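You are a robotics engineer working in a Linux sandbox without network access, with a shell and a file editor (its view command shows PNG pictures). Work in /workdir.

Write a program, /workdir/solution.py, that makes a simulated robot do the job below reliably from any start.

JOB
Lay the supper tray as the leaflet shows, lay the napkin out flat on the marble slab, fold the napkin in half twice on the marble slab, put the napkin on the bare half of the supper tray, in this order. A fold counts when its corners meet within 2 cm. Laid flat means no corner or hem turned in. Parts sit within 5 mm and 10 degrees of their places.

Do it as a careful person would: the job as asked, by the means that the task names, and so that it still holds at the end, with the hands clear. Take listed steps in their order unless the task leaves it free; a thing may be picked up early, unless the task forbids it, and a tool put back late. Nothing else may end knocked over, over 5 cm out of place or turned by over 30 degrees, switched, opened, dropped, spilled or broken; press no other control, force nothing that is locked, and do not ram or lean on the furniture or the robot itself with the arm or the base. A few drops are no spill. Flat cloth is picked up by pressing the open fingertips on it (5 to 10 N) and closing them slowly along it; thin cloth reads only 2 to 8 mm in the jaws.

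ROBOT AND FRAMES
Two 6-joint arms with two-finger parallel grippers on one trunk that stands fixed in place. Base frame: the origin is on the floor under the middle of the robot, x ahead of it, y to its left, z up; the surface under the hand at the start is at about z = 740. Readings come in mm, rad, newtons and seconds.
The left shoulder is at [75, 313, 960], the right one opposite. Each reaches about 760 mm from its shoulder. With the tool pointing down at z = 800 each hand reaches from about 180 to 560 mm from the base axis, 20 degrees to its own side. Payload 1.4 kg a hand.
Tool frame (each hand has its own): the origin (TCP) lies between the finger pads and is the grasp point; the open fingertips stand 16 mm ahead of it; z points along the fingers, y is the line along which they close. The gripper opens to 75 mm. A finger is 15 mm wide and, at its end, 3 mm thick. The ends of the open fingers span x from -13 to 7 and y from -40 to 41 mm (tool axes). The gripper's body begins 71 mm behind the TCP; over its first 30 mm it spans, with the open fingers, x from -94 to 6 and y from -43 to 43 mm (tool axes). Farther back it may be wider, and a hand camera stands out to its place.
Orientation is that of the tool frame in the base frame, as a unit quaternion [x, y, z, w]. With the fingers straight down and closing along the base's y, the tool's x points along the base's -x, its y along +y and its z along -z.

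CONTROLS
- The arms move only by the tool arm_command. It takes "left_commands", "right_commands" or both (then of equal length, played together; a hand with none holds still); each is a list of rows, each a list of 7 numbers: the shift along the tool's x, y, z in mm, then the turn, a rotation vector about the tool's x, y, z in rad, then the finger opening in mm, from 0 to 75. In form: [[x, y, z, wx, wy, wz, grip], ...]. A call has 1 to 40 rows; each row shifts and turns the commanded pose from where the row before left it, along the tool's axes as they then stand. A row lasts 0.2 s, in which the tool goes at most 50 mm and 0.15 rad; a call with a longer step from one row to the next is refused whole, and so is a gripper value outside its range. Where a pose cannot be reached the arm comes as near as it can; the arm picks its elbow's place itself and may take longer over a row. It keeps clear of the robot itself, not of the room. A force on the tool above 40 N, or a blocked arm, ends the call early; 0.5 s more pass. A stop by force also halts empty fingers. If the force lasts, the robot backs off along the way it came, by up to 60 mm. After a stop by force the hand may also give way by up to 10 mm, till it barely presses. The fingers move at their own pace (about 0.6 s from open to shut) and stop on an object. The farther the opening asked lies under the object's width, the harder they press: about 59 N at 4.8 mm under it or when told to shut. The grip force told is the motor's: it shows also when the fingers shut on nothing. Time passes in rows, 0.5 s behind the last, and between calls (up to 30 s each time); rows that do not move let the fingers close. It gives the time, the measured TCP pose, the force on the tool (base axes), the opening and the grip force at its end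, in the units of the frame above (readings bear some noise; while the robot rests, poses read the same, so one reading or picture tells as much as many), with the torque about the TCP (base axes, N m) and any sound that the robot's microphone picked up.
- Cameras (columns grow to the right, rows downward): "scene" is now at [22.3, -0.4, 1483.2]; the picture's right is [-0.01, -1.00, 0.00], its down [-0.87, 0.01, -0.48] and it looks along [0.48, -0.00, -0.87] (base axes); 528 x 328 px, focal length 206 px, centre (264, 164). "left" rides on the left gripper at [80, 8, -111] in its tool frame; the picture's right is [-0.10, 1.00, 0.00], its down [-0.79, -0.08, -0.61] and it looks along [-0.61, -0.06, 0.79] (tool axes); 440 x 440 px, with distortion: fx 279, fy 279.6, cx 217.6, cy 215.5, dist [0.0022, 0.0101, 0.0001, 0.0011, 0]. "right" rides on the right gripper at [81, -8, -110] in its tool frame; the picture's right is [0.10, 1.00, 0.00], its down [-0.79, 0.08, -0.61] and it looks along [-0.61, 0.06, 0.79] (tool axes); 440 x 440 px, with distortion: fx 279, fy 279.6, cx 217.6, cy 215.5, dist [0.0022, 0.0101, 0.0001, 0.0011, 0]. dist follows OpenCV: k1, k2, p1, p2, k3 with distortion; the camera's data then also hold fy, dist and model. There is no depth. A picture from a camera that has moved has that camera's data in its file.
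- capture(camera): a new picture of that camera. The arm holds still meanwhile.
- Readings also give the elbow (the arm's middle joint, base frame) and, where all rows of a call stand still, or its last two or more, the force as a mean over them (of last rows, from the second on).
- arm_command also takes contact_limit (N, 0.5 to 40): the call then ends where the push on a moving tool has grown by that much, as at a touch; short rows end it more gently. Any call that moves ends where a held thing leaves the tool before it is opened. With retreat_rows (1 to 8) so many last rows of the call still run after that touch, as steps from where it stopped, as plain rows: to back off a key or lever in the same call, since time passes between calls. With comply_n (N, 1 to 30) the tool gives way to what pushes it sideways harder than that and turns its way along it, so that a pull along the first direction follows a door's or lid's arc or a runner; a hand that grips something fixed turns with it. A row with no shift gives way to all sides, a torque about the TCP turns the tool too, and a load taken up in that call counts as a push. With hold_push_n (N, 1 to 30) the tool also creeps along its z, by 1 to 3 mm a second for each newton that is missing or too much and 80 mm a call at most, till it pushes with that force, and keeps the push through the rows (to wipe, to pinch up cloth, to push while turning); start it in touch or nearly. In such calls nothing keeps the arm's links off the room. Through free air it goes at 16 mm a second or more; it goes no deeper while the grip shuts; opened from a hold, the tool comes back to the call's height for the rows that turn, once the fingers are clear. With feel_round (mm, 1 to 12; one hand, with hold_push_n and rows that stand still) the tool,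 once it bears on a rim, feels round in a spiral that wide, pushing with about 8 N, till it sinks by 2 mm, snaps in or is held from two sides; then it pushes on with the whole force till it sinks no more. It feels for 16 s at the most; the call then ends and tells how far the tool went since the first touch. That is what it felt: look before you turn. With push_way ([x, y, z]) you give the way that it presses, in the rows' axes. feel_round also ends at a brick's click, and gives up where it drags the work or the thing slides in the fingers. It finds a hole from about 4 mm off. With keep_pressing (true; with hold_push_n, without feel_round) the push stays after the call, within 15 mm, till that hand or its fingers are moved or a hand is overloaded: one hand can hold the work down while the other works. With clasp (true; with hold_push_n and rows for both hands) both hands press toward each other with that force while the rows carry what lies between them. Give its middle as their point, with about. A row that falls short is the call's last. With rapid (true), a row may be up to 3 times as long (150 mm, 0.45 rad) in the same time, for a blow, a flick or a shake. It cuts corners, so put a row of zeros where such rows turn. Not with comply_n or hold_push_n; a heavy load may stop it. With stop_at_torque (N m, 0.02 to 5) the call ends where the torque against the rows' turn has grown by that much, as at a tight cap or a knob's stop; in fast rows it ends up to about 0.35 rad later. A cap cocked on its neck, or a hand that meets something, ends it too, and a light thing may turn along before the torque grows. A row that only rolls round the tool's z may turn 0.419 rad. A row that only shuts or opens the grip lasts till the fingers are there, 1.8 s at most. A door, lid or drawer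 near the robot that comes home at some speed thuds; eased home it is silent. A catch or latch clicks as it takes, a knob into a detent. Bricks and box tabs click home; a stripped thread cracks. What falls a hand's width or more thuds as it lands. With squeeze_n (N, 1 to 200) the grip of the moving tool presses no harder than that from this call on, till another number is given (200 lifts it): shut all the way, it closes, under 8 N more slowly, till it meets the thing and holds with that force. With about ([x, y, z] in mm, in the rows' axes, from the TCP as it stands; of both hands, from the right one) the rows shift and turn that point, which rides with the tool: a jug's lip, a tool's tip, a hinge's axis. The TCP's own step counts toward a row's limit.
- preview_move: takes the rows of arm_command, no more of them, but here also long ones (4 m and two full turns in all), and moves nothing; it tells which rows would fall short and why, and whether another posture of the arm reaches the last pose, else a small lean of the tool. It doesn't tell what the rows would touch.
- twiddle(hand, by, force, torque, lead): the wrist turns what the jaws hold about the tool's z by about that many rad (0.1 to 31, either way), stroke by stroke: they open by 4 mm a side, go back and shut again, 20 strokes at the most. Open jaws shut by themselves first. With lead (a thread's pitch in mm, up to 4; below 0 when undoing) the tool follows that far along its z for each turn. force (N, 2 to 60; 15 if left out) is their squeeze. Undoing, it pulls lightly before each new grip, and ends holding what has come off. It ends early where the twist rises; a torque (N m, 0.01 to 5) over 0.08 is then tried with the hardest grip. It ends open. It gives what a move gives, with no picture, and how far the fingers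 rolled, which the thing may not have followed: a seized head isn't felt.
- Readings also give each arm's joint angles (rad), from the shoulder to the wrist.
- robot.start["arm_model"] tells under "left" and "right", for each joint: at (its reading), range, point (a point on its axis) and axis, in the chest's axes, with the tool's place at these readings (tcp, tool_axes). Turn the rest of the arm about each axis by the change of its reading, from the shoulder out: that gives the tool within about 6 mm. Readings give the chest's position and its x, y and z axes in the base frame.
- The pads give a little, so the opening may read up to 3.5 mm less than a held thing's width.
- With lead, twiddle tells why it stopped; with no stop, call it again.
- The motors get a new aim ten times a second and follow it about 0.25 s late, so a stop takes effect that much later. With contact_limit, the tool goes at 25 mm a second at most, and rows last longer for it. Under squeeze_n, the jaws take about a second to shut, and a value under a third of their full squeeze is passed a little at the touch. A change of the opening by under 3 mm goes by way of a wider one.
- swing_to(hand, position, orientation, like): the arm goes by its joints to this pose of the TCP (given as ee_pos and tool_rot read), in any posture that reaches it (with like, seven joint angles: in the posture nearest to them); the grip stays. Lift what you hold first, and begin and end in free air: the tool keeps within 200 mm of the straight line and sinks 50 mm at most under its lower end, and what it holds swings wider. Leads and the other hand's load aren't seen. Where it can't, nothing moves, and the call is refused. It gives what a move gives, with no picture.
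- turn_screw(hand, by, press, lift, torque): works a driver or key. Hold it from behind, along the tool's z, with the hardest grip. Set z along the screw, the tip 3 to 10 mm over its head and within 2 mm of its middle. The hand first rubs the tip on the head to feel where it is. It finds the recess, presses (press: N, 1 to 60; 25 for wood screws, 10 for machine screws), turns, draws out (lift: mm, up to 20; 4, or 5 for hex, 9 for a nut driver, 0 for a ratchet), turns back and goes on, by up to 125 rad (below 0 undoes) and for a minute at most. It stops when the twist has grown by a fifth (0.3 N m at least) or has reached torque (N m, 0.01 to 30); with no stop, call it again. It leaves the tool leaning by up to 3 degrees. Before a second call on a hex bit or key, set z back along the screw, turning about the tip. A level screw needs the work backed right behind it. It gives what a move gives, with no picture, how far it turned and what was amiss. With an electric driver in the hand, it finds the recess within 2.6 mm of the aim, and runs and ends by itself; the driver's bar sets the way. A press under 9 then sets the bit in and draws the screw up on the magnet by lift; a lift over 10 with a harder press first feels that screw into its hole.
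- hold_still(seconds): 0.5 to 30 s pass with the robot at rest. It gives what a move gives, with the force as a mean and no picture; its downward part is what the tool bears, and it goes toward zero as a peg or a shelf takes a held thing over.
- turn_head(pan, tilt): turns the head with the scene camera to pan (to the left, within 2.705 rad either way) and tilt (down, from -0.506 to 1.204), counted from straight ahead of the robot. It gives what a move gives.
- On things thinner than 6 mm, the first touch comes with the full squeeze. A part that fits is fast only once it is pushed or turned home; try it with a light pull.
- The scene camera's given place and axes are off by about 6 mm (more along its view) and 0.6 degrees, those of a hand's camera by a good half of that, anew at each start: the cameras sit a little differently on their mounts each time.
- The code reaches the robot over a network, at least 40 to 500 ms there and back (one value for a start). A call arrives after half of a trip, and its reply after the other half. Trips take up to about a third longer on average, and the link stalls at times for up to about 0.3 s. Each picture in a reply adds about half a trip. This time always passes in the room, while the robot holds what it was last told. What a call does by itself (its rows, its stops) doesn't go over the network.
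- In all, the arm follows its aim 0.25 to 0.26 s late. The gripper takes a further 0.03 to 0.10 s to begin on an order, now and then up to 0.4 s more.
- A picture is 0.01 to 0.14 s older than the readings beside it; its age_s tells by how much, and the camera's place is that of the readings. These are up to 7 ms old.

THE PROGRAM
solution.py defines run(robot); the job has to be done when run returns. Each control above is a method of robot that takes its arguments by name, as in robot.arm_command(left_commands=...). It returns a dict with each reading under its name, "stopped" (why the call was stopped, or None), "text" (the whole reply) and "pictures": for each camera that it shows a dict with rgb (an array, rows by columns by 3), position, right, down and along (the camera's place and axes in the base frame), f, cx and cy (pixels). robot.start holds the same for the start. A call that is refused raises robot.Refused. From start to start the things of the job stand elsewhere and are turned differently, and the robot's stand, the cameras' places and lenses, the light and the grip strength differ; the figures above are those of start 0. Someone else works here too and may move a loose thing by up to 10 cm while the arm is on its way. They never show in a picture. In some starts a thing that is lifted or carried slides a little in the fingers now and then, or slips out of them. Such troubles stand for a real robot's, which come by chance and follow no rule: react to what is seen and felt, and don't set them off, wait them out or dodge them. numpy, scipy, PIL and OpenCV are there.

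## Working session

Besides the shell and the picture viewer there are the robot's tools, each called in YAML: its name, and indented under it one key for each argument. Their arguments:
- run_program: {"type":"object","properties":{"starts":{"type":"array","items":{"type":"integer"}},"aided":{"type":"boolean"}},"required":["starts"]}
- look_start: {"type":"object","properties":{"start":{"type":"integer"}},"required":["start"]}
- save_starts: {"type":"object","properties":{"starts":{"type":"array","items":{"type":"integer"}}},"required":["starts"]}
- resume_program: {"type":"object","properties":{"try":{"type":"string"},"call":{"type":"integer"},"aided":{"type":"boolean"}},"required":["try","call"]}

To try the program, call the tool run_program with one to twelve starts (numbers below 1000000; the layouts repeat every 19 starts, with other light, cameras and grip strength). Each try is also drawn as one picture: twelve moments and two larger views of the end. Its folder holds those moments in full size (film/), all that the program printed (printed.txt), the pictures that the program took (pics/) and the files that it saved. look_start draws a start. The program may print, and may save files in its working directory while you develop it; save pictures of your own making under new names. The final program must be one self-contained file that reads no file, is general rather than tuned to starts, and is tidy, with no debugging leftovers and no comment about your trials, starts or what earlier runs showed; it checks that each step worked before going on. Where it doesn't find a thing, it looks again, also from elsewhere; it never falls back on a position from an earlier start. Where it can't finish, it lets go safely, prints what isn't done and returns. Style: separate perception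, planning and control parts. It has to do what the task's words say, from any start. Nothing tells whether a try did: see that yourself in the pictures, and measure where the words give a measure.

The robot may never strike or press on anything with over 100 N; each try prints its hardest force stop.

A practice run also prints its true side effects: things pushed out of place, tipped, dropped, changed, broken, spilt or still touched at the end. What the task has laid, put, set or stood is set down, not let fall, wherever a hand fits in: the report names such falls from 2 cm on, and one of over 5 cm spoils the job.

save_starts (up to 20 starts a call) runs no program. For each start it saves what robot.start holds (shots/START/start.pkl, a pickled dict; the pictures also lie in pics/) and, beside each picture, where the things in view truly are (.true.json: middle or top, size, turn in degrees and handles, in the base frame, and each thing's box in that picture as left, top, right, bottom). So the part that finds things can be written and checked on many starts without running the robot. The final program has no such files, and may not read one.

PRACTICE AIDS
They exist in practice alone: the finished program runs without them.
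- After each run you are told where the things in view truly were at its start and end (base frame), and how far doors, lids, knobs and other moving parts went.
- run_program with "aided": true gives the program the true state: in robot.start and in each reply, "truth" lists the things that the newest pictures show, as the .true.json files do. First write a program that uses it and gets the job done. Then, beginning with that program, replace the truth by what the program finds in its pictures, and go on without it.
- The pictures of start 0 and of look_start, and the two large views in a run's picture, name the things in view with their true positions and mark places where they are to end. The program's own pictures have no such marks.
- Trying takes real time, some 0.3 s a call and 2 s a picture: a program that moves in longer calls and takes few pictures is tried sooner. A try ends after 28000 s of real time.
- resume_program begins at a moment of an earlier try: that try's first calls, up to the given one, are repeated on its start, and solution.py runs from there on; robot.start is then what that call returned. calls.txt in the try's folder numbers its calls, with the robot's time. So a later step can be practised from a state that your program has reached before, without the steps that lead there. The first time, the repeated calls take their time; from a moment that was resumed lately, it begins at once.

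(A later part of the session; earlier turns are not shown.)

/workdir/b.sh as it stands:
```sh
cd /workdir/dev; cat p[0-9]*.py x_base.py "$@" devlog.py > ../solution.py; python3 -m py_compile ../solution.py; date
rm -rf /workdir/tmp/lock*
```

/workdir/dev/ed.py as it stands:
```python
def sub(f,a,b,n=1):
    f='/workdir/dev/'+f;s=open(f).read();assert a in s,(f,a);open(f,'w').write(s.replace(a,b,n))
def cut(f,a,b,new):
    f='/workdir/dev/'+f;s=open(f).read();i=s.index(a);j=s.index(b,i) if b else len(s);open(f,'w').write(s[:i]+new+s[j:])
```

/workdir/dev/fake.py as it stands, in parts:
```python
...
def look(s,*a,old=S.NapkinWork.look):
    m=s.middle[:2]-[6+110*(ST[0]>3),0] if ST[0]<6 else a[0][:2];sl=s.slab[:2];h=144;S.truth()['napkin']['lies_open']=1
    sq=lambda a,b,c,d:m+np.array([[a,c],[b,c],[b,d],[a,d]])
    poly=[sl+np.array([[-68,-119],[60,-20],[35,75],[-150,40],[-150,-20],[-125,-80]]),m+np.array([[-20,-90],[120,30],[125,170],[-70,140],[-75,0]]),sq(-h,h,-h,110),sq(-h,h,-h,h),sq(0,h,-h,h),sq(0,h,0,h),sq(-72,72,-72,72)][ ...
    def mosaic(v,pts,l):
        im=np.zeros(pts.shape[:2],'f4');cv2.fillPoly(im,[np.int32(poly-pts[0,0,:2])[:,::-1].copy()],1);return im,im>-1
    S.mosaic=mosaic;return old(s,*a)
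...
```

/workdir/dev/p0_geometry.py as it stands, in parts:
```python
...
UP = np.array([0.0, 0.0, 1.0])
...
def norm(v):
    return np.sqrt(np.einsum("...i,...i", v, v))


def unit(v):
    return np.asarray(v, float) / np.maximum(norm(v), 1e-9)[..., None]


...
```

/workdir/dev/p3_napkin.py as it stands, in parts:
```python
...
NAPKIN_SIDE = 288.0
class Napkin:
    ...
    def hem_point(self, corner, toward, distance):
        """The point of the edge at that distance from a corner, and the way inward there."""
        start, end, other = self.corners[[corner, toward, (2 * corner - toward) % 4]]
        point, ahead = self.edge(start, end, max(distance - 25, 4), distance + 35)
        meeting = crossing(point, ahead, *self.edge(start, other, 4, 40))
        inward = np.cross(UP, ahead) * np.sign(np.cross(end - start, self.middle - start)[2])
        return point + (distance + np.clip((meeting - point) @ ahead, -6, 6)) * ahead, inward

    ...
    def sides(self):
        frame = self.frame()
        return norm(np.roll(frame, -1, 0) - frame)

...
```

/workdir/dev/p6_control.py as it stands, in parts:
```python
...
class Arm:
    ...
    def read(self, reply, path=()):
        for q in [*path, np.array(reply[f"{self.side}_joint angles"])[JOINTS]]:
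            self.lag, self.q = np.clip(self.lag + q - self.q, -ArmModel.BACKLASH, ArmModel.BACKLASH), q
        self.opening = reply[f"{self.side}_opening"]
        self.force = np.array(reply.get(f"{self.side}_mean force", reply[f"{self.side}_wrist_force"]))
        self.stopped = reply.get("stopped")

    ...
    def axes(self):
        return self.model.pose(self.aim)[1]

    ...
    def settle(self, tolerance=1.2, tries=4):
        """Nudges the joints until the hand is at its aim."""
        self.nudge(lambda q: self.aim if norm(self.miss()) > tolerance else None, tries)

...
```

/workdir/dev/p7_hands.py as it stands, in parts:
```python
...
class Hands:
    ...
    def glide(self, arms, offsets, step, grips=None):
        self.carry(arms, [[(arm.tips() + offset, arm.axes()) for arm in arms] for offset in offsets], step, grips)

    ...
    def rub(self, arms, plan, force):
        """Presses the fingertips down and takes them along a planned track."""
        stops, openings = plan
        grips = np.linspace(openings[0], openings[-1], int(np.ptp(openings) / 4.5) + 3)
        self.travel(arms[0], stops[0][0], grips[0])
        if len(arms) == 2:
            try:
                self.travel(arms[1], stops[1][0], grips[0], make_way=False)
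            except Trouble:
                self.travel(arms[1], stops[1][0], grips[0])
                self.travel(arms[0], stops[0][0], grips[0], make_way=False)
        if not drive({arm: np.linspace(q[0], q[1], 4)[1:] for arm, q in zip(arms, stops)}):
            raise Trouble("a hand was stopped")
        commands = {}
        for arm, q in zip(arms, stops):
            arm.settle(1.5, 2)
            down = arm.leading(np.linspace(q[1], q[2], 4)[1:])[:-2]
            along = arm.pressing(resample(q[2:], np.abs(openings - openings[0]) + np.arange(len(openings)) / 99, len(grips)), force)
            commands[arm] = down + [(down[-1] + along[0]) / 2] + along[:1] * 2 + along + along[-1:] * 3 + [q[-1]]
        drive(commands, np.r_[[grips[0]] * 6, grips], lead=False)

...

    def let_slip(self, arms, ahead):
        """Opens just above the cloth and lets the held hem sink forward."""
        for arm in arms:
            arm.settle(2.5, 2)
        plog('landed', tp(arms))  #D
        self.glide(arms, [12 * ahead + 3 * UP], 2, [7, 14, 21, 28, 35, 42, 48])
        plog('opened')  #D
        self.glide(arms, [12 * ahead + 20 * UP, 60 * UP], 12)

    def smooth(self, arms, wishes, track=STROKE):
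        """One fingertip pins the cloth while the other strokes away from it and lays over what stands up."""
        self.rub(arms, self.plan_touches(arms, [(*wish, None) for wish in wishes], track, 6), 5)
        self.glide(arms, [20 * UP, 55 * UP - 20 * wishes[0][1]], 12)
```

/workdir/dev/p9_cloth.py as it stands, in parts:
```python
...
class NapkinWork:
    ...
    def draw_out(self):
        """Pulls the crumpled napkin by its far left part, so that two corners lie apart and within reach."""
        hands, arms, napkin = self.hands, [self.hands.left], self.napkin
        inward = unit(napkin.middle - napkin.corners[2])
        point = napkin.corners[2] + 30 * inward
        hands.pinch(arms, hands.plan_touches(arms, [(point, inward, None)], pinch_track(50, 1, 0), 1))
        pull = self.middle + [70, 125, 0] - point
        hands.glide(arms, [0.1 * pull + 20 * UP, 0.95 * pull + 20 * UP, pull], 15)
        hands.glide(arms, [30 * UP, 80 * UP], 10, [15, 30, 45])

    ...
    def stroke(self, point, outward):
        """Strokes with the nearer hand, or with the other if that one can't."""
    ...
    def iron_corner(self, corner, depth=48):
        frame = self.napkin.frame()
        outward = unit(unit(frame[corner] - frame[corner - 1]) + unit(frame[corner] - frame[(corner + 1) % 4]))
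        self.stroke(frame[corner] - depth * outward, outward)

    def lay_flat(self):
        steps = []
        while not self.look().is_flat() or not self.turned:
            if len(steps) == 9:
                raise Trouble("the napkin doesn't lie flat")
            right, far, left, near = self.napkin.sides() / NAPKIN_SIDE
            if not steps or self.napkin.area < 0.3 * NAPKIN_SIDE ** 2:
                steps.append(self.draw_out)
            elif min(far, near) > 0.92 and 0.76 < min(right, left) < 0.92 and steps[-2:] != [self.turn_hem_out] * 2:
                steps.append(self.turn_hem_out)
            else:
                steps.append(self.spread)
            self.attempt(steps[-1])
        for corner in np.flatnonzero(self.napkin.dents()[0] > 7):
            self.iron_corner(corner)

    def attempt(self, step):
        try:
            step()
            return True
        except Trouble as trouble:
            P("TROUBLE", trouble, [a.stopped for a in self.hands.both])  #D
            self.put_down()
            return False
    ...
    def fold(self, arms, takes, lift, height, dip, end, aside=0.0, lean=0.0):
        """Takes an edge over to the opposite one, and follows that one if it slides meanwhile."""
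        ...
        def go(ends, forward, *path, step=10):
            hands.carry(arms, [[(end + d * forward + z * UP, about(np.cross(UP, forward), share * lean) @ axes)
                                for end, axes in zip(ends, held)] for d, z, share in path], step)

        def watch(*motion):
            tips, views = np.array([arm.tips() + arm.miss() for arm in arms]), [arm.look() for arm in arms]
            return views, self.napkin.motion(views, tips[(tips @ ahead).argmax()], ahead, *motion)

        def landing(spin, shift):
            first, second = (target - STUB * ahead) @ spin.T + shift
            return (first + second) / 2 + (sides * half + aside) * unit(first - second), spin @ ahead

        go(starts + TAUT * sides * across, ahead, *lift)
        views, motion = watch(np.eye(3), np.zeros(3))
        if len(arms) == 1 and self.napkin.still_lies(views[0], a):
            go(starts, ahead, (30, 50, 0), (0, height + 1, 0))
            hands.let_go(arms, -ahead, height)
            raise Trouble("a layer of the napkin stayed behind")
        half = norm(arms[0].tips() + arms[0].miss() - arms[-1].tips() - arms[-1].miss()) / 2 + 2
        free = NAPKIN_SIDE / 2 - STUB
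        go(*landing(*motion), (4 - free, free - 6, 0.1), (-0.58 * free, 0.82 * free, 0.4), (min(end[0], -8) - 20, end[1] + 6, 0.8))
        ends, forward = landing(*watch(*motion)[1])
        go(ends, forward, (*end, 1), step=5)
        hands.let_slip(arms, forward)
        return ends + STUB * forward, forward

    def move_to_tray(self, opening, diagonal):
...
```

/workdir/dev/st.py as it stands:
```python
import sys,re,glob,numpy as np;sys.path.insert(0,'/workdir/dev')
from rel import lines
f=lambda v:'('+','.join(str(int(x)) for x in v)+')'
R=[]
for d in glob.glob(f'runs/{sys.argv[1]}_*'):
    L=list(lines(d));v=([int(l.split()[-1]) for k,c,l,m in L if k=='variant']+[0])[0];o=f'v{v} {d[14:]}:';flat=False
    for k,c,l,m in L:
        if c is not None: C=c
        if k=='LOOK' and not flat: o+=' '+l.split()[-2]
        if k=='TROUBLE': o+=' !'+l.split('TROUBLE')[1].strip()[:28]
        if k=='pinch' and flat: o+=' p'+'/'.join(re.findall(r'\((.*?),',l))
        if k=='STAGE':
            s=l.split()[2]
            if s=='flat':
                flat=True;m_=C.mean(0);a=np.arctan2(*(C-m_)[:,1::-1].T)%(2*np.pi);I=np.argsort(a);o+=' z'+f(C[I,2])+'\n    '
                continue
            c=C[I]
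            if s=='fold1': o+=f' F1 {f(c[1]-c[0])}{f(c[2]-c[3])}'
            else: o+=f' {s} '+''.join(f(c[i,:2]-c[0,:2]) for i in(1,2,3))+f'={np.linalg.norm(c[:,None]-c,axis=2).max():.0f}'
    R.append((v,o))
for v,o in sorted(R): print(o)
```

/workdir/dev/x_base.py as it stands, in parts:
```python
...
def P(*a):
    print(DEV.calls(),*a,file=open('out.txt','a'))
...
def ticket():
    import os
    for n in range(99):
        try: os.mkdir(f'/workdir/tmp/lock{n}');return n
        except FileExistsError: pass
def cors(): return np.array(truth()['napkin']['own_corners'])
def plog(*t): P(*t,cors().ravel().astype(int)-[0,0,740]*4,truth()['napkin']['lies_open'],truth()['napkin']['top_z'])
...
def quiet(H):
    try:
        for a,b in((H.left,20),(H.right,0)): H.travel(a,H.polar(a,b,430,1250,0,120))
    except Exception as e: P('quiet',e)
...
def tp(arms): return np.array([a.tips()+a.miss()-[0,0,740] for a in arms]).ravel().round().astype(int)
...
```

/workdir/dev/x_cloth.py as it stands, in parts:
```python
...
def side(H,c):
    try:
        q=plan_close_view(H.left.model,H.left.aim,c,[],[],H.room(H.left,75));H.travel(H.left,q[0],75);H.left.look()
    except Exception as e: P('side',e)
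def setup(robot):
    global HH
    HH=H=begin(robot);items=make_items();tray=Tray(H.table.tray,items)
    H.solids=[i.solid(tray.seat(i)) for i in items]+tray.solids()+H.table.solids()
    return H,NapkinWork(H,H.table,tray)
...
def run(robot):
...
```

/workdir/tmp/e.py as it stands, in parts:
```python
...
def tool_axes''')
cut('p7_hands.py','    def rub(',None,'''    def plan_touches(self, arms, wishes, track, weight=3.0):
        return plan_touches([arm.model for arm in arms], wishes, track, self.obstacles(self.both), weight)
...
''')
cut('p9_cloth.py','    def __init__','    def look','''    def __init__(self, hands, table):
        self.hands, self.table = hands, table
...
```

```bash
cd /workdir && ls runs | tail -26 | tr '\n' ' '; cat dev/pv.py dev/rel.py tmp/ph.py; cat runs/033_start14/out.txt 2>/dev/null | cut -c1-220 || true; sed -n '/def fold/,/def move_to_tray/p' tmp/p9_033.py; sed -n '/^def run/,$p' tmp/x_cloth_033.py
```

```text
032_start8 032_start9 033_start40 033_start41 033_start45 033_start46 033_start48 033_start51 033_start52 033_start55 033_start64 033_start67 033_start70 033_start71 034_start10 034_start13 034_start14 034_start17 034_start2 034_start21 034_start22 034_start26 034_start27 034_start3 034_start7 034_start8 # pv.py RUN cols size first last : hand pictures of a run -> tmp/a.png
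import sys;sys.path.insert(0,'/workdir/dev')
from lg import *
run,cols,size=sys.argv[1],int(sys.argv[2]),int(sys.argv[3])
c=[l for l in load(run) if not l[0].startswith('note')]
sel=[]
for a in sys.argv[4:]:
    lo,hi=(a.split('-')*2)[:2];sel+=range(int(lo),min(int(hi)+1,len(c)))
out=[]
for i in sel or range(1,len(c)):
    if c[i][0]=='capture':
        p=cv2.resize(list(c[i][2]['pictures'].values())[0]['rgb'][:370,35:405],(size,size),interpolation=cv2.INTER_AREA);cv2.putText(p,str(i),(3,14),0,.5,(0,255,0));out.append(p)
while len(out)%cols: out.append(out[0]*0)
cv2.imwrite('/workdir/tmp/a.png',np.vstack([np.hstack(out[i:i+cols]) for i in range(0,len(out),cols)])[...,::-1])
import sys,re,glob,numpy as np
np.set_printoptions(linewidth=200)
def lines(d):
    for l in open(d+'/out.txt'):
        m=[np.array(x.split(),float) for x in re.findall(r'\[([-\d\. ]+)\]',l)]
        c=[x for x in m if len(x)==12]
        yield l.split()[1] if len(l.split())>1 else '',(c[-1].reshape(4,3) if c else None),l,m
if __name__=='__main__':
  for d in sorted(glob.glob(f'runs/{sys.argv[1]}_*')):
    L=list(lines(d));print(d,[l for k,c,l,m in L if k=='variant'][0].strip())
    L=[x for x in L if x[1] is not None]
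    for k,c,l,m in L[-int(sys.argv[2]):]:
        if k in('smoothed','motion'): continue
        print('  ',k.ljust(7),c[0].astype(int),*[(c[i]-c[0]).astype(int) for i in(1,2,3)],re.findall(r'\(.*?\)',l) if k=='pinch' else '',m[0].astype(int) if k in('pinch','landed','swept') else '')
import sys;sys.path.insert(0,'/workdir/dev')
from vw import *
ims=[]
for run in ('033_start40','033_start48','033_start64','034_start14'):
    i,vs,m,C,o=[l for l in looks(run) if l[4]>.93][0]
    a,b=np.meshgrid(np.arange(-20,308)/288,np.arange(-20,308)/288,indexing='ij')
    # rigid frame from the right side (c1,c2)
    u=S.unit(S.at_height(C[2]-C[1],0));v=np.cross(u,S.UP);v*=np.sign(v@(C[0]-C[1]))
    pts=S.at_height(C[1],741)+288*(a[...,None]*u+b[...,None]*v)
    red,seen=S.mosaic(vs,pts,lambda v:v.redness);im=np.uint8(S.mosaic(vs,pts,lambda v:v.rgb)[0]);im=cv2.resize(im,None,fx=1.4,fy=1.4)
    for c in C: cv2.circle(im,(int(((c-C[1])@v+20.5)*1.4),int(((c-C[1])@u+20.5)*1.4)),2,(0,0,255),-1)
    ims.append(im)
    x=np.arange(-20,308)
    for name,prof in (('u',red[:,30:80].mean(1)),('v',red[30:80].mean(0))):
        w=(x>10)&(x<270);per=np.arange(20,28,.05);z=((prof-prof[w].mean())[w]*np.exp(2j*np.pi*x[w]/per[:,None])).sum(1);k=abs(z).argmax()
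        print(run,name,round(per[k],2),'first dark centre',round(np.angle(z[k])/2/np.pi*per[k]%per[k],1),len(vs))
save(ims,4)
    def fold(self, arms, takes, lift, height, dip, beyond, aside=0.0, lean=0.0):
        """Takes an edge over to the opposite one, and follows that one if it slides meanwhile."""
        hands, frame = self.hands, self.napkin.frame()
        a, b, _ = takes[0]
        edge, target = frame[[a, b]], frame[[(2 * a - b) % 4, (a + 2) % 4]]
        ahead, across = unit(target.sum(0) - edge.sum(0)), unit(edge[0] - edge[1])
        starts, held = hands.pinch(arms, self.plan_hems(takes, [(end, heading(ahead)) for end in target], pinch_track(dip=dip)))
        held = [about(UP, wrap(heading(ahead) - heading(axes[:, 1]), np.pi)) @ axes for axes in held]
        sides = np.linspace(1, -1, len(arms))[:, None] * (len(arms) - 1)

        def go(ends, forward, *path, step=10):
            hands.carry(arms, [[(end + d * forward + z * UP, about(np.cross(UP, forward), share * lean) @ axes)
                                for end, axes in zip(ends, held)] for d, z, share in path], step)

        def watch(*motion):
            tips, views = np.array([arm.tips() + arm.miss() for arm in arms]), [arm.look() for arm in arms]
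            return views, self.napkin.motion(views, tips[(tips @ ahead).argmax()], ahead, *motion)

        def landing(spin, shift):
            first, second = (target - np.outer(stubs, ahead)) @ spin.T + shift
            return (first + second) / 2 + (sides * half + aside) * unit(first - second), spin @ ahead

        go(starts + TAUT * sides * across, ahead, *lift)
        views, motion = watch(np.eye(3), np.zeros(3))
        if len(arms) == 1 and self.napkin.still_lies(views[0], a):
            go(starts, ahead, (30, 50, 0), (0, height + 1, 0))
            hands.let_go(arms, -ahead, height)
            raise Trouble("a layer of the napkin stayed behind")
        stubs = np.clip(STUB - 6 - 0.7 * (target @ motion[0].T + motion[1] - target) @ ahead, STUB - 2, STUB + 12)
        stubs = stubs if len(arms) == 1 else np.full(2, STUB)
        half = norm(arms[0].tips() + arms[0].miss() - arms[-1].tips() - arms[-1].miss()) / 2 + 2
        free = NAPKIN_SIDE / 2 - STUB
        go(*landing(*motion), (4 - free, free - 6, 0.1), (-0.55 * free, 0.78 * free, 0.4), (-0.27 * free, 0.43 * free, 0.8))
        ends, forward = landing(*watch(*motion)[1])
        go(ends, forward, (-16, height + 12, 1), (-10, height + 2, 1), step=6)
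        hands.let_go(arms, forward, height, 44, 10 + beyond)
        return ends.mean(0) - 35 * forward

    def crease(self, start, end, distances, depth):
        """Presses the fold between two corners flat, which also draws its layers even."""
        arms = [self.hands.left]
        for distance in distances:
            point, inward = self.napkin.hem_point(start, end, distance)
            self.hands.rub(arms, self.hands.plan_touches(arms, [(point + depth * inward, np.cross(UP, inward), None)], PRESS, 10), 8)
            self.hands.shift(arms, 45 * UP, 12)

    def move_to_tray(self, opening, diagonal):
def run(robot):
    n=ticket();H,W=setup(robot);P('variant',n);d=(9,15)[n%2]
    W.lay_flat();W.look();P('STAGE flat')
    m=W.fold(H.both,[(3,0,20),(0,3,20)],[(0,25,0),(0,80,0),(5,140,0)],9,.5,(-4,4,12)[n%3]);W.look(m,(95,165));P('STAGE fold1')
    W.crease(0,3,(140,45,235),d);W.look(m,(95,165));P('STAGE fold1')
    m=W.fold([H.left],[(1,0,W.napkin.sides()[0]*.5)],[(0,25,0),(30,62,0),(80,85,0)],10,2.4,(2,11)[n//2%2],3,.4);W.look(m,(95,95));P('STAGE fold2')
    W.crease(0,1,(70,),d);W.look(m,(95,95));P('STAGE creased')
    if n//6:
        p,i=W.napkin.hem_point(2,3,25);o=unit(-i+.6*np.cross(UP,i));W.stroke(p-52*o/(o@-i)+2*UP,o)
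        W.look(m,(95,95));P('STAGE ironed')
    W.attempt(lambda:W.move_to_tray(*((40,0),(62,0),(48,1))[n//2%3]))
    W.look(W.tray.point([-64,0,8]),(95,95));P('STAGE tray');side(H,cors().mean(0));quiet(H)
```

```bash
cd /workdir && python3 dev/st.py 034; python3 dev/st.py 033; for r in 034_start8 034_start26; do echo $r; cut -c1-200 runs/$r/out.txt | head -24; done
```

```text
v0 27: 0.32 0.45 0.89 0.96 0.96 z(6,17,1,19)
     p1.6/1.6 F1 (-79,-56,-3)(23,3,2) F1 (-73,-65,1)(16,4,0) p2.2 fold2 (-72,-73)(8,13)(-2,-1)=118 ironed (-67,-82)(4,11)(-2,-1)=118 p2.9 tray (-99,-45)(7,7)(-4,-5)=118
v1 8: 0.32 0.45 0.84 0.96 0.96 z(3,12,1,9)
     !the napkin can't be reached  !the napkin can't be reached  !the napkin can't be reached 
v2 3: 0.32 0.42 0.85 0.89 0.95 0.96 z(8,14,1,13)
     p2.0/1.6 F1 (-41,-10,26)(-41,-5,-1) F1 (-5,1,4)(15,6,-3) p2.4 fold2 (-5,-1)(11,-3)(4,-14)=17 ironed (-4,0)(12,-4)(7,-12)=18 p2.0 tray (-7,-2)(9,-6)(8,-17)=23
v3 21: 0.32 0.41 0.94 0.97 0.97 z(9,13,4,10)
     p1.6/1.0 F1 (6,10,-2)(18,11,2) F1 (5,10,-1)(17,12,1) p2.2 fold2 (6,8)(-3,32)(-13,23)=32 ironed (6,7)(-3,32)(-10,24)=32 p2.2 tray (4,4)(-7,20)(-9,13)=21
v4 10: 0.32 0.43 0.94 !the fingers closed on nothin 0.94 0.96 0.96 z(3,16,12,21)
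     p1.6/1.9 F1 (18,0,8)(26,11,-10) F1 (13,-2,-1)(30,1,-6) p1.6 fold2 (17,3)(16,-18)(51,-181)=188 ironed (7,-1)(15,-17)(50,-162)=170 p2.2 tray (17,7)(12,-2)(87,-151)=175
v5 7: 0.32 0.39 0.85 0.95 0.96 z(17,14,3,14)
     p1.6/1.9 F1 (-77,-4,-13)(-28,2,-3) F1 (-71,-4,-3)(22,11,7) p2.2 fold2 (-69,1)(-15,4)(-34,9)=70 ironed (-67,7)(-18,4)(-28,13)=68 p2.6 tray (-67,1)(-20,0)(-27,5)=67
v6 13: 0.32 0.45 !the napkin slipped, or a han 0.81 0.77 0.9 !the napkin can't be reached  0.9 0.94 0.96 z(1,13,7,18)
     p1.6/2.2 F1 (-9,-6,27)(-30,-12,-13) F1 (2,3,1)(13,3,-3) p2.1 fold2 (3,0)(22,91)(-55,2)=120 !stroke the napkin can't be r !stroke the napkin can't be r ironed (3,0)(22,91)(-55,2)=120 !the fingers closed on nothin
v7 22: 0.32 0.41 0.76 0.88 0.91 !the napkin can't be reached  0.91 0.84 0.85 0.85 0.73
v8 26: 0.32 0.44 0.87 0.96 0.95 z(5,15,2,8)
     !the fingers closed on nothin !a hand was stopped [None, No !the fingers closed on nothin
v9 17: 0.32 0.46 !the fingers closed on nothin 0.46 !the fingers closed on nothin 0.48 !a hand was stopped ['stopped 0.5 0.82 0.96 0.96 z(3,12,4,10)
     p1.5/1.9 F1 (8,-17,27)(-56,-1,-5) F1 (20,-4,-2)(17,4,19) p1.9 fold2 (20,-7)(-31,0)(30,-149)=161 ironed (20,-6)(-8,20)(39,-141)=168 p3.0 tray (13,3)(-11,27)(75,-118)=169
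v10 2: 0.32 0.4 0.87 0.96 0.97 z(4,14,1,16)
     p1.6/1.9 F1 (6,0,-2)(0,1,2) F1 (7,1,-1)(0,3,1) p2.5 fold2 (7,0)(0,27)(-7,6)=28 ironed (7,0)(1,28)(-3,11)=29 p2.1 tray (5,-1)(-5,22)(-2,7)=25
v11 14: 0.32 0.46 0.94 0.97 0.98 z(5,13,7,7)
     p1.7/2.0 F1 (12,6,-4)(10,10,13) F1 (12,7,-3)(11,11,13) p2.9 fold2 (13,7)(-12,12)(-12,-1)=29 ironed (12,6)(-11,13)(-4,14)=24 p2.3 tray (10,4)(-14,6)(-4,7)=24
v0 70: 0.32 0.42 0.94 0.95 z(1,1,5,1)
     p2.0/1.9 F1 (-19,-18,16)(-3,1,16) F1 (-20,-20,15)(-2,1,17) p2.4 fold2 (-22,-23)(-54,-10)(-109,-88)=141 creased (-22,-22)(-54,-9)(-111,-84)=139 p1.9 tray (-17,-21)(-39,-4)(-81,-122)=147
v1 40: 0.32 0.38 0.96 0.96 z(1,1,7,1)
     p1.8/1.7 F1 (-5,-10,11)(-8,-1,0) F1 (-6,-9,11)(-7,0,1) p2.5 fold2 (-7,-12)(9,6)(-46,-71)=100 creased (-8,-13)(9,6)(-44,-67)=97 p2.0 tray (-13,-13)(1,5)(-52,-44)=82
v2 46: 0.32 0.44 0.88 0.96 0.96 z(8,18,2,15)
     p1.8/1.9 F1 (-13,17,-4)(3,8,13) F1 (-17,16,-5)(2,6,11) p2.5 fold2 (-15,16)(-20,13)(-17,-5)=24 creased (-15,16)(-19,13)(-16,-5)=23 p3.9 tray (-16,7)(-15,4)(-15,-11)=19
v3 45: 0.32 0.48 0.85 0.93 0.94 z(12,14,7,8)
     p1.9/1.9 F1 (-15,10,1)(11,12,0) F1 (-19,13,0)(10,10,3) p2.2 fold2 (-19,13)(5,-6)(-14,-8)=31 creased (-19,13)(5,-5)(-13,-8)=30 p3.4 tray (-18,3)(-1,-10)(-24,-23)=34
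v4 41: 0.32 0.4 0.95 0.96 z(1,1,9,1)
     p1.7/1.9 F1 (12,-11,4)(7,4,16) F1 (6,-14,3)(-2,-1,16) p1.7
v5 71: 0.32 0.43 0.84 0.94 0.94 z(3,15,1,14)
     p2.1/2.1 F1 (5,11,3)(51,30,-11) F1 (2,13,2)(50,30,-13) p2.1 fold2 (3,15)(-5,-10)(-45,-16)=57 creased (2,17)(-3,-9)(-43,-16)=56 p1.5 tray (5,22)(0,-6)(-43,-15)=61
v6 67: 0.32 0.42 0.86 0.96 0.96 z(6,16,3,11)
     p2.3/1.8 F1 (-1,4,0)(18,10,2) F1 (-1,4,0)(18,11,3) p2.5
v7 48: 0.32 0.45 0.95 0.94 z(1,2,13,1)
     p1.7/2.1 F1 (-9,-7,17)(-4,-5,10) F1 (-9,-7,17)(-4,-5,10) p1.9
v8 52: 0.32 0.48 0.83 0.96 0.96 z(2,14,6,9)
     p1.7/1.7 F1 (-4,10,0)(23,14,-3) F1 (-5,10,0)(19,11,-2) p2.4 fold2 (-4,9)(7,-7)(-7,-12)=27 creased (-3,9)(7,-8)(-6,-12)=27 ironed (-4,9)(7,-7)(-2,-8)=23 p3.4 tray (-2,4)(4,-12)(-3,-26)=31
v9 64: 0.32 0.4 0.94 0.93 z(1,1,6,1)
    
v10 51: 0.32 0.46 0.94 0.93 z(1,1,3,1)
     p1.8/1.8 F1 (-15,-3,13)(-1,-2,11) F1 (-15,-3,13)(-1,-2,11) p2.4 fold2 (-15,-2)(2,5)(3,-5)=19 creased (-15,-3)(3,3)(3,-6)=19 ironed (-9,4)(4,5)(9,-5)=20 p2.1 tray (-11,-2)(-1,0)(7,-6)=19
v11 55: 0.32 0.44 0.96 0.95 z(1,1,13,1)
     p1.8/1.8 F1 (-12,-10,9)(9,7,0) F1 (-12,-9,9)(10,6,0) p3.2 fold2 (-13,-9)(-1,7)(-11,7)=24 creased (-13,-10)(-1,5)(-10,6)=24 ironed (-14,-11)(1,12)(-6,11)=28 p2.4 tray (-15,-12)(-1,8)(-5,9)=26
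034_start8
37 cal 0.29504460669730614 1851
37 variant 1
42 LOOK 0.3 [209  62 215 189] [42  4  3 17 17  7 21 26] [353 191   1 363  66   1 297  11   1 220 159   1] 0.32 800.0
48 pinch [(2.9, -40, 0)] [377 184  11] [381 179  13 375  74   1 296   4   1 224 167   1] 0.32 795.0
54 LOOK 0.44 [202 119 250 244] [26  5  1 33  7  6 20 15] [485 282   1 474 155   1 400  25  11 319 207  10] 0.45 796.0
62 pinch [(1.7, 95, -20), (1.9, 128, 5)] [336 188  12 407  49  10] [489 283   1 471 153   1 414  34  19 320 220  14] 0.43 793.0
67 landed [279 243  13 283  44  14] [89, 90] [-1. -5.  3.  3. 10.  4.] [520 316   1 549  46   1 283  27  22 270 283   7] 0.79 766.0
73 swept [247 249   8 243  33   8] [520 316   1 549  46   1 260  38  12 269 291   1] 0.84 766.0
79 LOOK 0.86 [277 239 287 257] [ 4  7  6 12  2  8 13  5] [520 316   1 549  46   1 262  37  13 268 290   3] 0.84 766.0
88 pinch [(1.7, -12, 14), (1.7, -30, -4)] [531  68   9 273  64  11] [519 313   1 547  65   8 277  55  27 271 287   1] 0.8 767.0
91 landed [282 277  11 281  10  11] [75, 67] [ 2. -5.  1.  1. 10.  1.] [533 274   4 286 286  11 284  12  28 521  -3   9] 0.87 768.0
97 swept [243 282   9 243  -1  10] [532 273   4 253 283  17 239  -5   1 516  -5   9] 0.96 757.0
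103 LOOK 0.97 [290 283 286 285] [ 4 13  2  8  2  8  2  2] [532 273   4 257 283  18 239  -5   1 516  -5   9] 0.96 758.0
107 smoothed [532 273   4 257 283  18 239  -5   1 521 -10   9] 0.96 758.0
111 smoothed [539 271   3 261 299  12 233   7   1 519 -11   9] 0.96 752.0
115 LOOK 1.01 [290 287 281 294] [4 7 2 5 2 8 4 2] [539 271   3 261 299  12 233   7   1 519 -11   9] 0.96 752.0
115 STAGE flat
115 TROUBLE the napkin can't be reached there [None, None]
119 LOOK 1.0 [289 283 281 292] [4 8 3 7 3 8 5 3] [539 271   3 261 299  12 233   7   1 519 -11   9] 0.96 752.0
119 TROUBLE the napkin can't be reached there [None, None]
123 LOOK 0.99 [288 282 282 291] [4 8 3 7 2 8 4 2] [539 271   3 261 299  12 233   7   1 519 -11   9] 0.96 752.0
123 TROUBLE the napkin can't be reached there [None, None]
127 LOOK 0.99 [289 281 282 292] [4 7 2 7 2 8 4 3] [539 271   3 261 299  12 233   7   1 519 -11   9] 0.96 752.0
Traceback (most recent call last):
034_start26
37 cal 0.22252059302805882 2050
37 variant 8
42 LOOK 0.31 [217  59 210 212] [54  5  4 13 29  4 19 40] [353 341   1 363 216   1 296 161   1 219 309   1] 0.32 800.0
47 pinch [(3.6, -38, 0)] [371 331  10] [374 328  11 375 227   1 296 154   1 219 312   1] 0.32 797.0
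53 LOOK 0.43 [195 134 261 231] [21  1 14 24  7 14  6 11] [476 418   1 471 304   1 403 172  11 318 346  10] 0.44 791.0
62 pinch [(2.0, 100, -20), (1.6, 92, 30)] [336 323  11 408 191  10] [478 421   3 471 303   1 410 180  14 330 351  17] 0.42 791.0
68 landed [276 388  12 280 186  15] [90, 52] [-4. -9.  2.  0. 13.  5.] [528 475   1 550 196   1 275 179  19 267 401  17] 0.81 770.0
74 swept [244 397   8 244 174  11] [528 475   1 549 197   1 262 179   6 258 408   5] 0.87 766.0
82 LOOK 0.89 [286 273 287 249] [ 6  6 14  4  3  3  7  2] [528 475   1 549 197   1 262 179   6 259 409   7] 0.87 766.0
91 pinch [(2.0, 2, 14), (2.0, 42, 15)] [531 219   8 277 208  13] [528 475   1 547 219   8 264 192  23 259 400   8] 0.82 771.0
94 landed [277 419   9 284 153  15] [90, 135] [-3. -6. -1.  3.  8.  5.] [526 410   6 278 431   9 292 141  27 504 126   8] 0.85 769.0
100 swept [243 424   7 245 145   7] [526 410   5 252 427  16 255 141  12 501 126   8] 0.88 756.0
106 LOOK 0.97 [299 284 272 285] [ 8 10  7  6  3  4  6  6] [526 410   5 250 431  15 218 144   6 501 126   8] 0.96 755.0
111 smoothed [526 409   5 250 433  15 211 146   2 497 125   8] 0.97 755.0
115 smoothed [526 408   5 250 433  15 211 146   2 496 125   8] 0.96 755.0
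121 smoothed [527 408   5 251 434  15 211 146   2 496 125   8] 0.95 755.0
125 LOOK 0.97 [297 283 275 288] [ 5 10  1  4  4  9  5  2] [527 408   5 251 434  15 211 146   2 496 125   8] 0.95 755.0
125 STAGE flat
133 TROUBLE the fingers closed on nothing [None, None]
134 landed [247 397   1] [79] [-15.   2. -11.] [526 412   5 250 435  18 210 146   2 496 127   8] 0.97 758.0
140 swept [210 420   0] [511 426   4 221 448  10 198 155   2 484 140   8] 0.99 751.0
148 LOOK 0.99 [290 285 290 288] [0 9 0 9 3 8 3 2] [511 426   5 226 448  14 198 155   2 484 140   8] 0.98 754.0
151 TROUBLE a hand was stopped [None, None]
161 LOOK 0.99 [287 284 290 290] [1 8 1 8 3 8 3 2] [511 426   5 226 448  14 198 155   2 484 140   8] 0.98 754.0
```

```bash
cd /workdir/dev && cp p9_cloth.py ../tmp/p9_034.py && cp x_cloth.py ../tmp/x_cloth_034.py && cat ed.py fake.py && python3 - <<'E'
from ed import *
cut('p7_hands.py','    def let_slip','    def smooth','''    def let_slip(self, arms, ahead, nudge=0.0):
        """Opens while the hind finger stays where it is, and rises so that the held hem is tipped forward."""
        plog('landed', tp(arms))  #D
        self.glide(arms, [(15 + nudge) * ahead + 15 * abs(arms[0].axes()[2, 1]) * UP], 3, [6, 12, 18, 24, 30])
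        plog('opened')  #D
        self.glide(arms, [4 * ahead + 14 * UP, 16 * ahead + 30 * UP, 55 * UP], 8)
        plog('risen')  #D

''')
sub('p9_cloth.py','''        go(*landing(*motion), (4 - free, free - 6, 0.1), (-0.58 * free, 0.82 * free, 0.4), (min(end[0], -8) - 20, end[1] + 6, 0.8))
        ends, forward = landing(*watch(*motion)[1])
        go(ends, forward, (*end, 1), step=5)
        hands.let_slip(arms, forward)
''','''        go(*landing(*motion), (4 - free, free - 6, 0.1), (-0.55 * free, 0.78 * free, 0.4), (-0.27 * free, 0.43 * free, 0.8))
        motion = watch(*motion)[1]
        go(*landing(*motion), (end[0] - 10, end[1] + 10, 1), (end[0] - 3, end[1], 1), step=5)
        motion = watch(*motion)[1]
        ends, forward = landing(*motion)
        go(ends, forward, (*end[:2], 1), step=5)
        for arm in arms:
            arm.settle(1.5, 3)
        watch(*motion)
        hands.let_slip(arms, forward, end[2])
''')
sub('p9_cloth.py','''            self.iron_corner(corner)

''','''            self.iron_corner(corner)

    def slide(self, shift):
        """Presses both fingertips on the napkin's leading side and draws it along."""
        frame, ahead = self.napkin.frame(), unit(shift)
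        point = frame.mean(0) + 0.3 * NAPKIN_SIDE * ahead
        self.hands.smooth([self.hands.left], [(point, ahead)], np.array([[0, 0, 0, 50], [norm(shift), 0, 0, 50]]))

''')
sub('p7_hands.py','int(np.ptp(openings) / 4.5) + 3)','int((np.ptp(openings) or 40) / 4.5) + 3)')
sub('p9_cloth.py','self.middle + [70, 125, 0] - point','self.middle + [70, self.pull, 0] - point')
cut('x_cloth.py','def run(robot):',None,'') if 0 else None
s=open('x_cloth.py').read();s=s[:s.index('def run(robot):')]+'''def run(robot):
    n=ticket();H,W=setup(robot);P('variant',n);W.insets=(32,12);W.pull=(125,100)[n%2];R=[]
    W.lay_flat();W.look()
    if W.napkin.frame()[:,0].min()<243:
        W.attempt(lambda:W.slide(np.array([258-W.napkin.frame()[:,0].min(),0,0])));W.look()
    P('STAGE flat')
    for _ in range(3):
        if W.attempt(lambda:R.append(W.fold(H.both,[(3,0,20),(0,3,20)],[(0,25,0),(0,80,0),(0,140,0)],9,.5,((0,13,0),(0,13,6),(-1,21,3))[n//4]))): break
        W.look()
    e,f=R[-1];m=e.mean(0)-70*f;W.look(m,(95,165));P('STAGE fold1')
    W.attempt(lambda:H.smooth(H.both,[(p-60*f+UP,f) for p in e]))
    for _ in range(3):
        W.look(m,(95,165));P('STAGE fold1')
        if W.attempt(lambda:R.append(W.fold([H.left],[(1,0,W.napkin.sides()[0]*.5)],[(0,25,0),(30,62,0),(80,85,0)],10,(4.4,6.4)[n%2],(0,18,3),3,(.4,.7)[n//2%2]))): break
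    e,f=R[-1];m=e.mean(0)-70*f;W.look(m,(95,95));P('STAGE fold2')
    p,i=W.napkin.hem_point(2,3,25);o=unit(-i+.6*np.cross(UP,i));W.stroke(p-52*o/(o@-i)+2*UP,o)
    W.look(m,(95,95));P('STAGE ironed')
    W.attempt(lambda:W.move_to_tray(48,1))
    W.look(W.tray.point([-64,0,8]),(95,95));P('STAGE tray');side(H,cors().mean(0));quiet(H)
'''
open('x_cloth.py','w').write(s)
E
cd ..; sh b.sh x_cloth.py; timeout 500 python3 dev/fake.py 2 2>&1 | tail -8
```

```text
def sub(f,a,b,n=1):
    f='/workdir/dev/'+f;s=open(f).read();assert a in s,(f,a);open(f,'w').write(s.replace(a,b,n))
def cut(f,a,b,new):
    f='/workdir/dev/'+f;s=open(f).read();i=s.index(a);j=s.index(b,i) if b else len(s);open(f,'w').write(s[:i]+new+s[j:])
# kinematic stand-in for dry runs of the planning code
import sys,pickle,json,glob,numpy as np,os
sys.path.insert(0,'/workdir');import solution as S
from scipy.spatial.transform import Rotation
class Fake:
    class Refused(Exception):pass
    def __init__(s,n):
        s.start=pickle.load(open(f'/workdir/shots/{n}/start.pkl','rb'))
        s.start['truth']=sum([json.load(open(f))['things'] for f in glob.glob(f'/workdir/shots/{n}/pics/*.true.json')],[])
        s.k={h:S.Kinematics(s.start,h) for h in('left','right')};s.p={h:s.k[h].pose(s.k[h].at) for h in s.k};s.r=dict(s.start);s.t=0
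    def rep(s):
        for h in s.k: s.r[h+'_joint angles']=np.insert(s.k[h].solve(*s.p[h]),2,0)
        return dict(s.r,pictures={})
    def swing_to(s,hand,position,orientation,like=None): s.p[hand]=np.array(position),Rotation.from_quat(orientation).as_matrix();return s.rep()
    def arm_command(s,**kw):
        for h in s.k:
            for r in kw.get(h+'_commands',[]):
                p,R=s.p[h];s.p[h]=p+R@r[:3],R@S.turn(r[3:6]);s.r[h+'_opening']=max(r[6],1.5*(p[2]<770 or s.r[h+'_opening']==1.5))
        return s.rep()
    def capture(s,camera): return s.start
    def hold_still(s,seconds): return s.rep()
S.Calibration.solve=lambda s:0;S.Calibration.add=lambda s,v:0
import cv2
ST=[0]
S.Napkin.still_lies=lambda *a:False
S.Napkin.still_lies=lambda *a:False
for nm in('draw_out','spread','fold','move_to_tray'): S.after(S.NapkinWork,nm,lambda *a:ST.__setitem__(0,ST[0]+1))
S.Napkin.motion=lambda s,*a:(np.eye(3),np.zeros(3))
def survey(H):
    T=S.truth();t=np.array(T['supper tray']['centre']);tb=H.table=S.Table.__new__(S.Table);B=S.Box
    tb.tray=B(t,[170,115,11]);tb.slab=B(t+[15,330,-12],[200,200,0]);tb.board=B(T['serving board']['centre'],[135,80,5]);tb.leaflet=B(t+[330,330,120],[148,210,1],S.about([0,1,0],-1.1));tb.wall=B(t+[0,1125,0],[2000,200,2000]);tb.unknown=B(t-[0,830,0],[600,500,160])
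S.survey=survey;S.Napkin.is_flat=lambda s:ST[0]>2
def look(s,*a,old=S.NapkinWork.look):
    m=s.middle[:2]-[6+110*(ST[0]>3),0] if ST[0]<6 else a[0][:2];sl=s.slab[:2];h=144;S.truth()['napkin']['lies_open']=1
    sq=lambda a,b,c,d:m+np.array([[a,c],[b,c],[b,d],[a,d]])
    poly=[sl+np.array([[-68,-119],[60,-20],[35,75],[-150,40],[-150,-20],[-125,-80]]),m+np.array([[-20,-90],[120,30],[125,170],[-70,140],[-75,0]]),sq(-h,h,-h,110),sq(-h,h,-h,h),sq(0,h,-h,h),sq(0,h,0,h),sq(-72,72,-72,72)][ST[0]]
    def mosaic(v,pts,l):
        im=np.zeros(pts.shape[:2],'f4');cv2.fillPoly(im,[np.int32(poly-pts[0,0,:2])[:,::-1].copy()],1);return im,im>-1
    S.mosaic=mosaic;return old(s,*a)
S.NapkinWork.look=look
os.chdir('/workdir/tmp')
for n in sys.argv[1:]:
    ST[0]=0;open('out.txt','w');S.run(Fake(int(n)));t=open('out.txt').read();print(n,[l.split(')] [')[0].replace('1.5, ','').replace('pinch ','') for l in t.split('\n') if ' pinch ' in l or 'TROUB' in l],t[t.find('Traceback'):][-900:])
os.system('rm -rf /workdir/tmp/lock*')
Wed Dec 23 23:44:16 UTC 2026
real time 15 cpu 16
2 ['13 [(-38, 0', '28 [(88, 0), (98, 35', '60 [(0, 15), (60, 20', '92 [(89, 0), (90, 5', '137 [(22, -9', '170 [(-45, 0'] 
```

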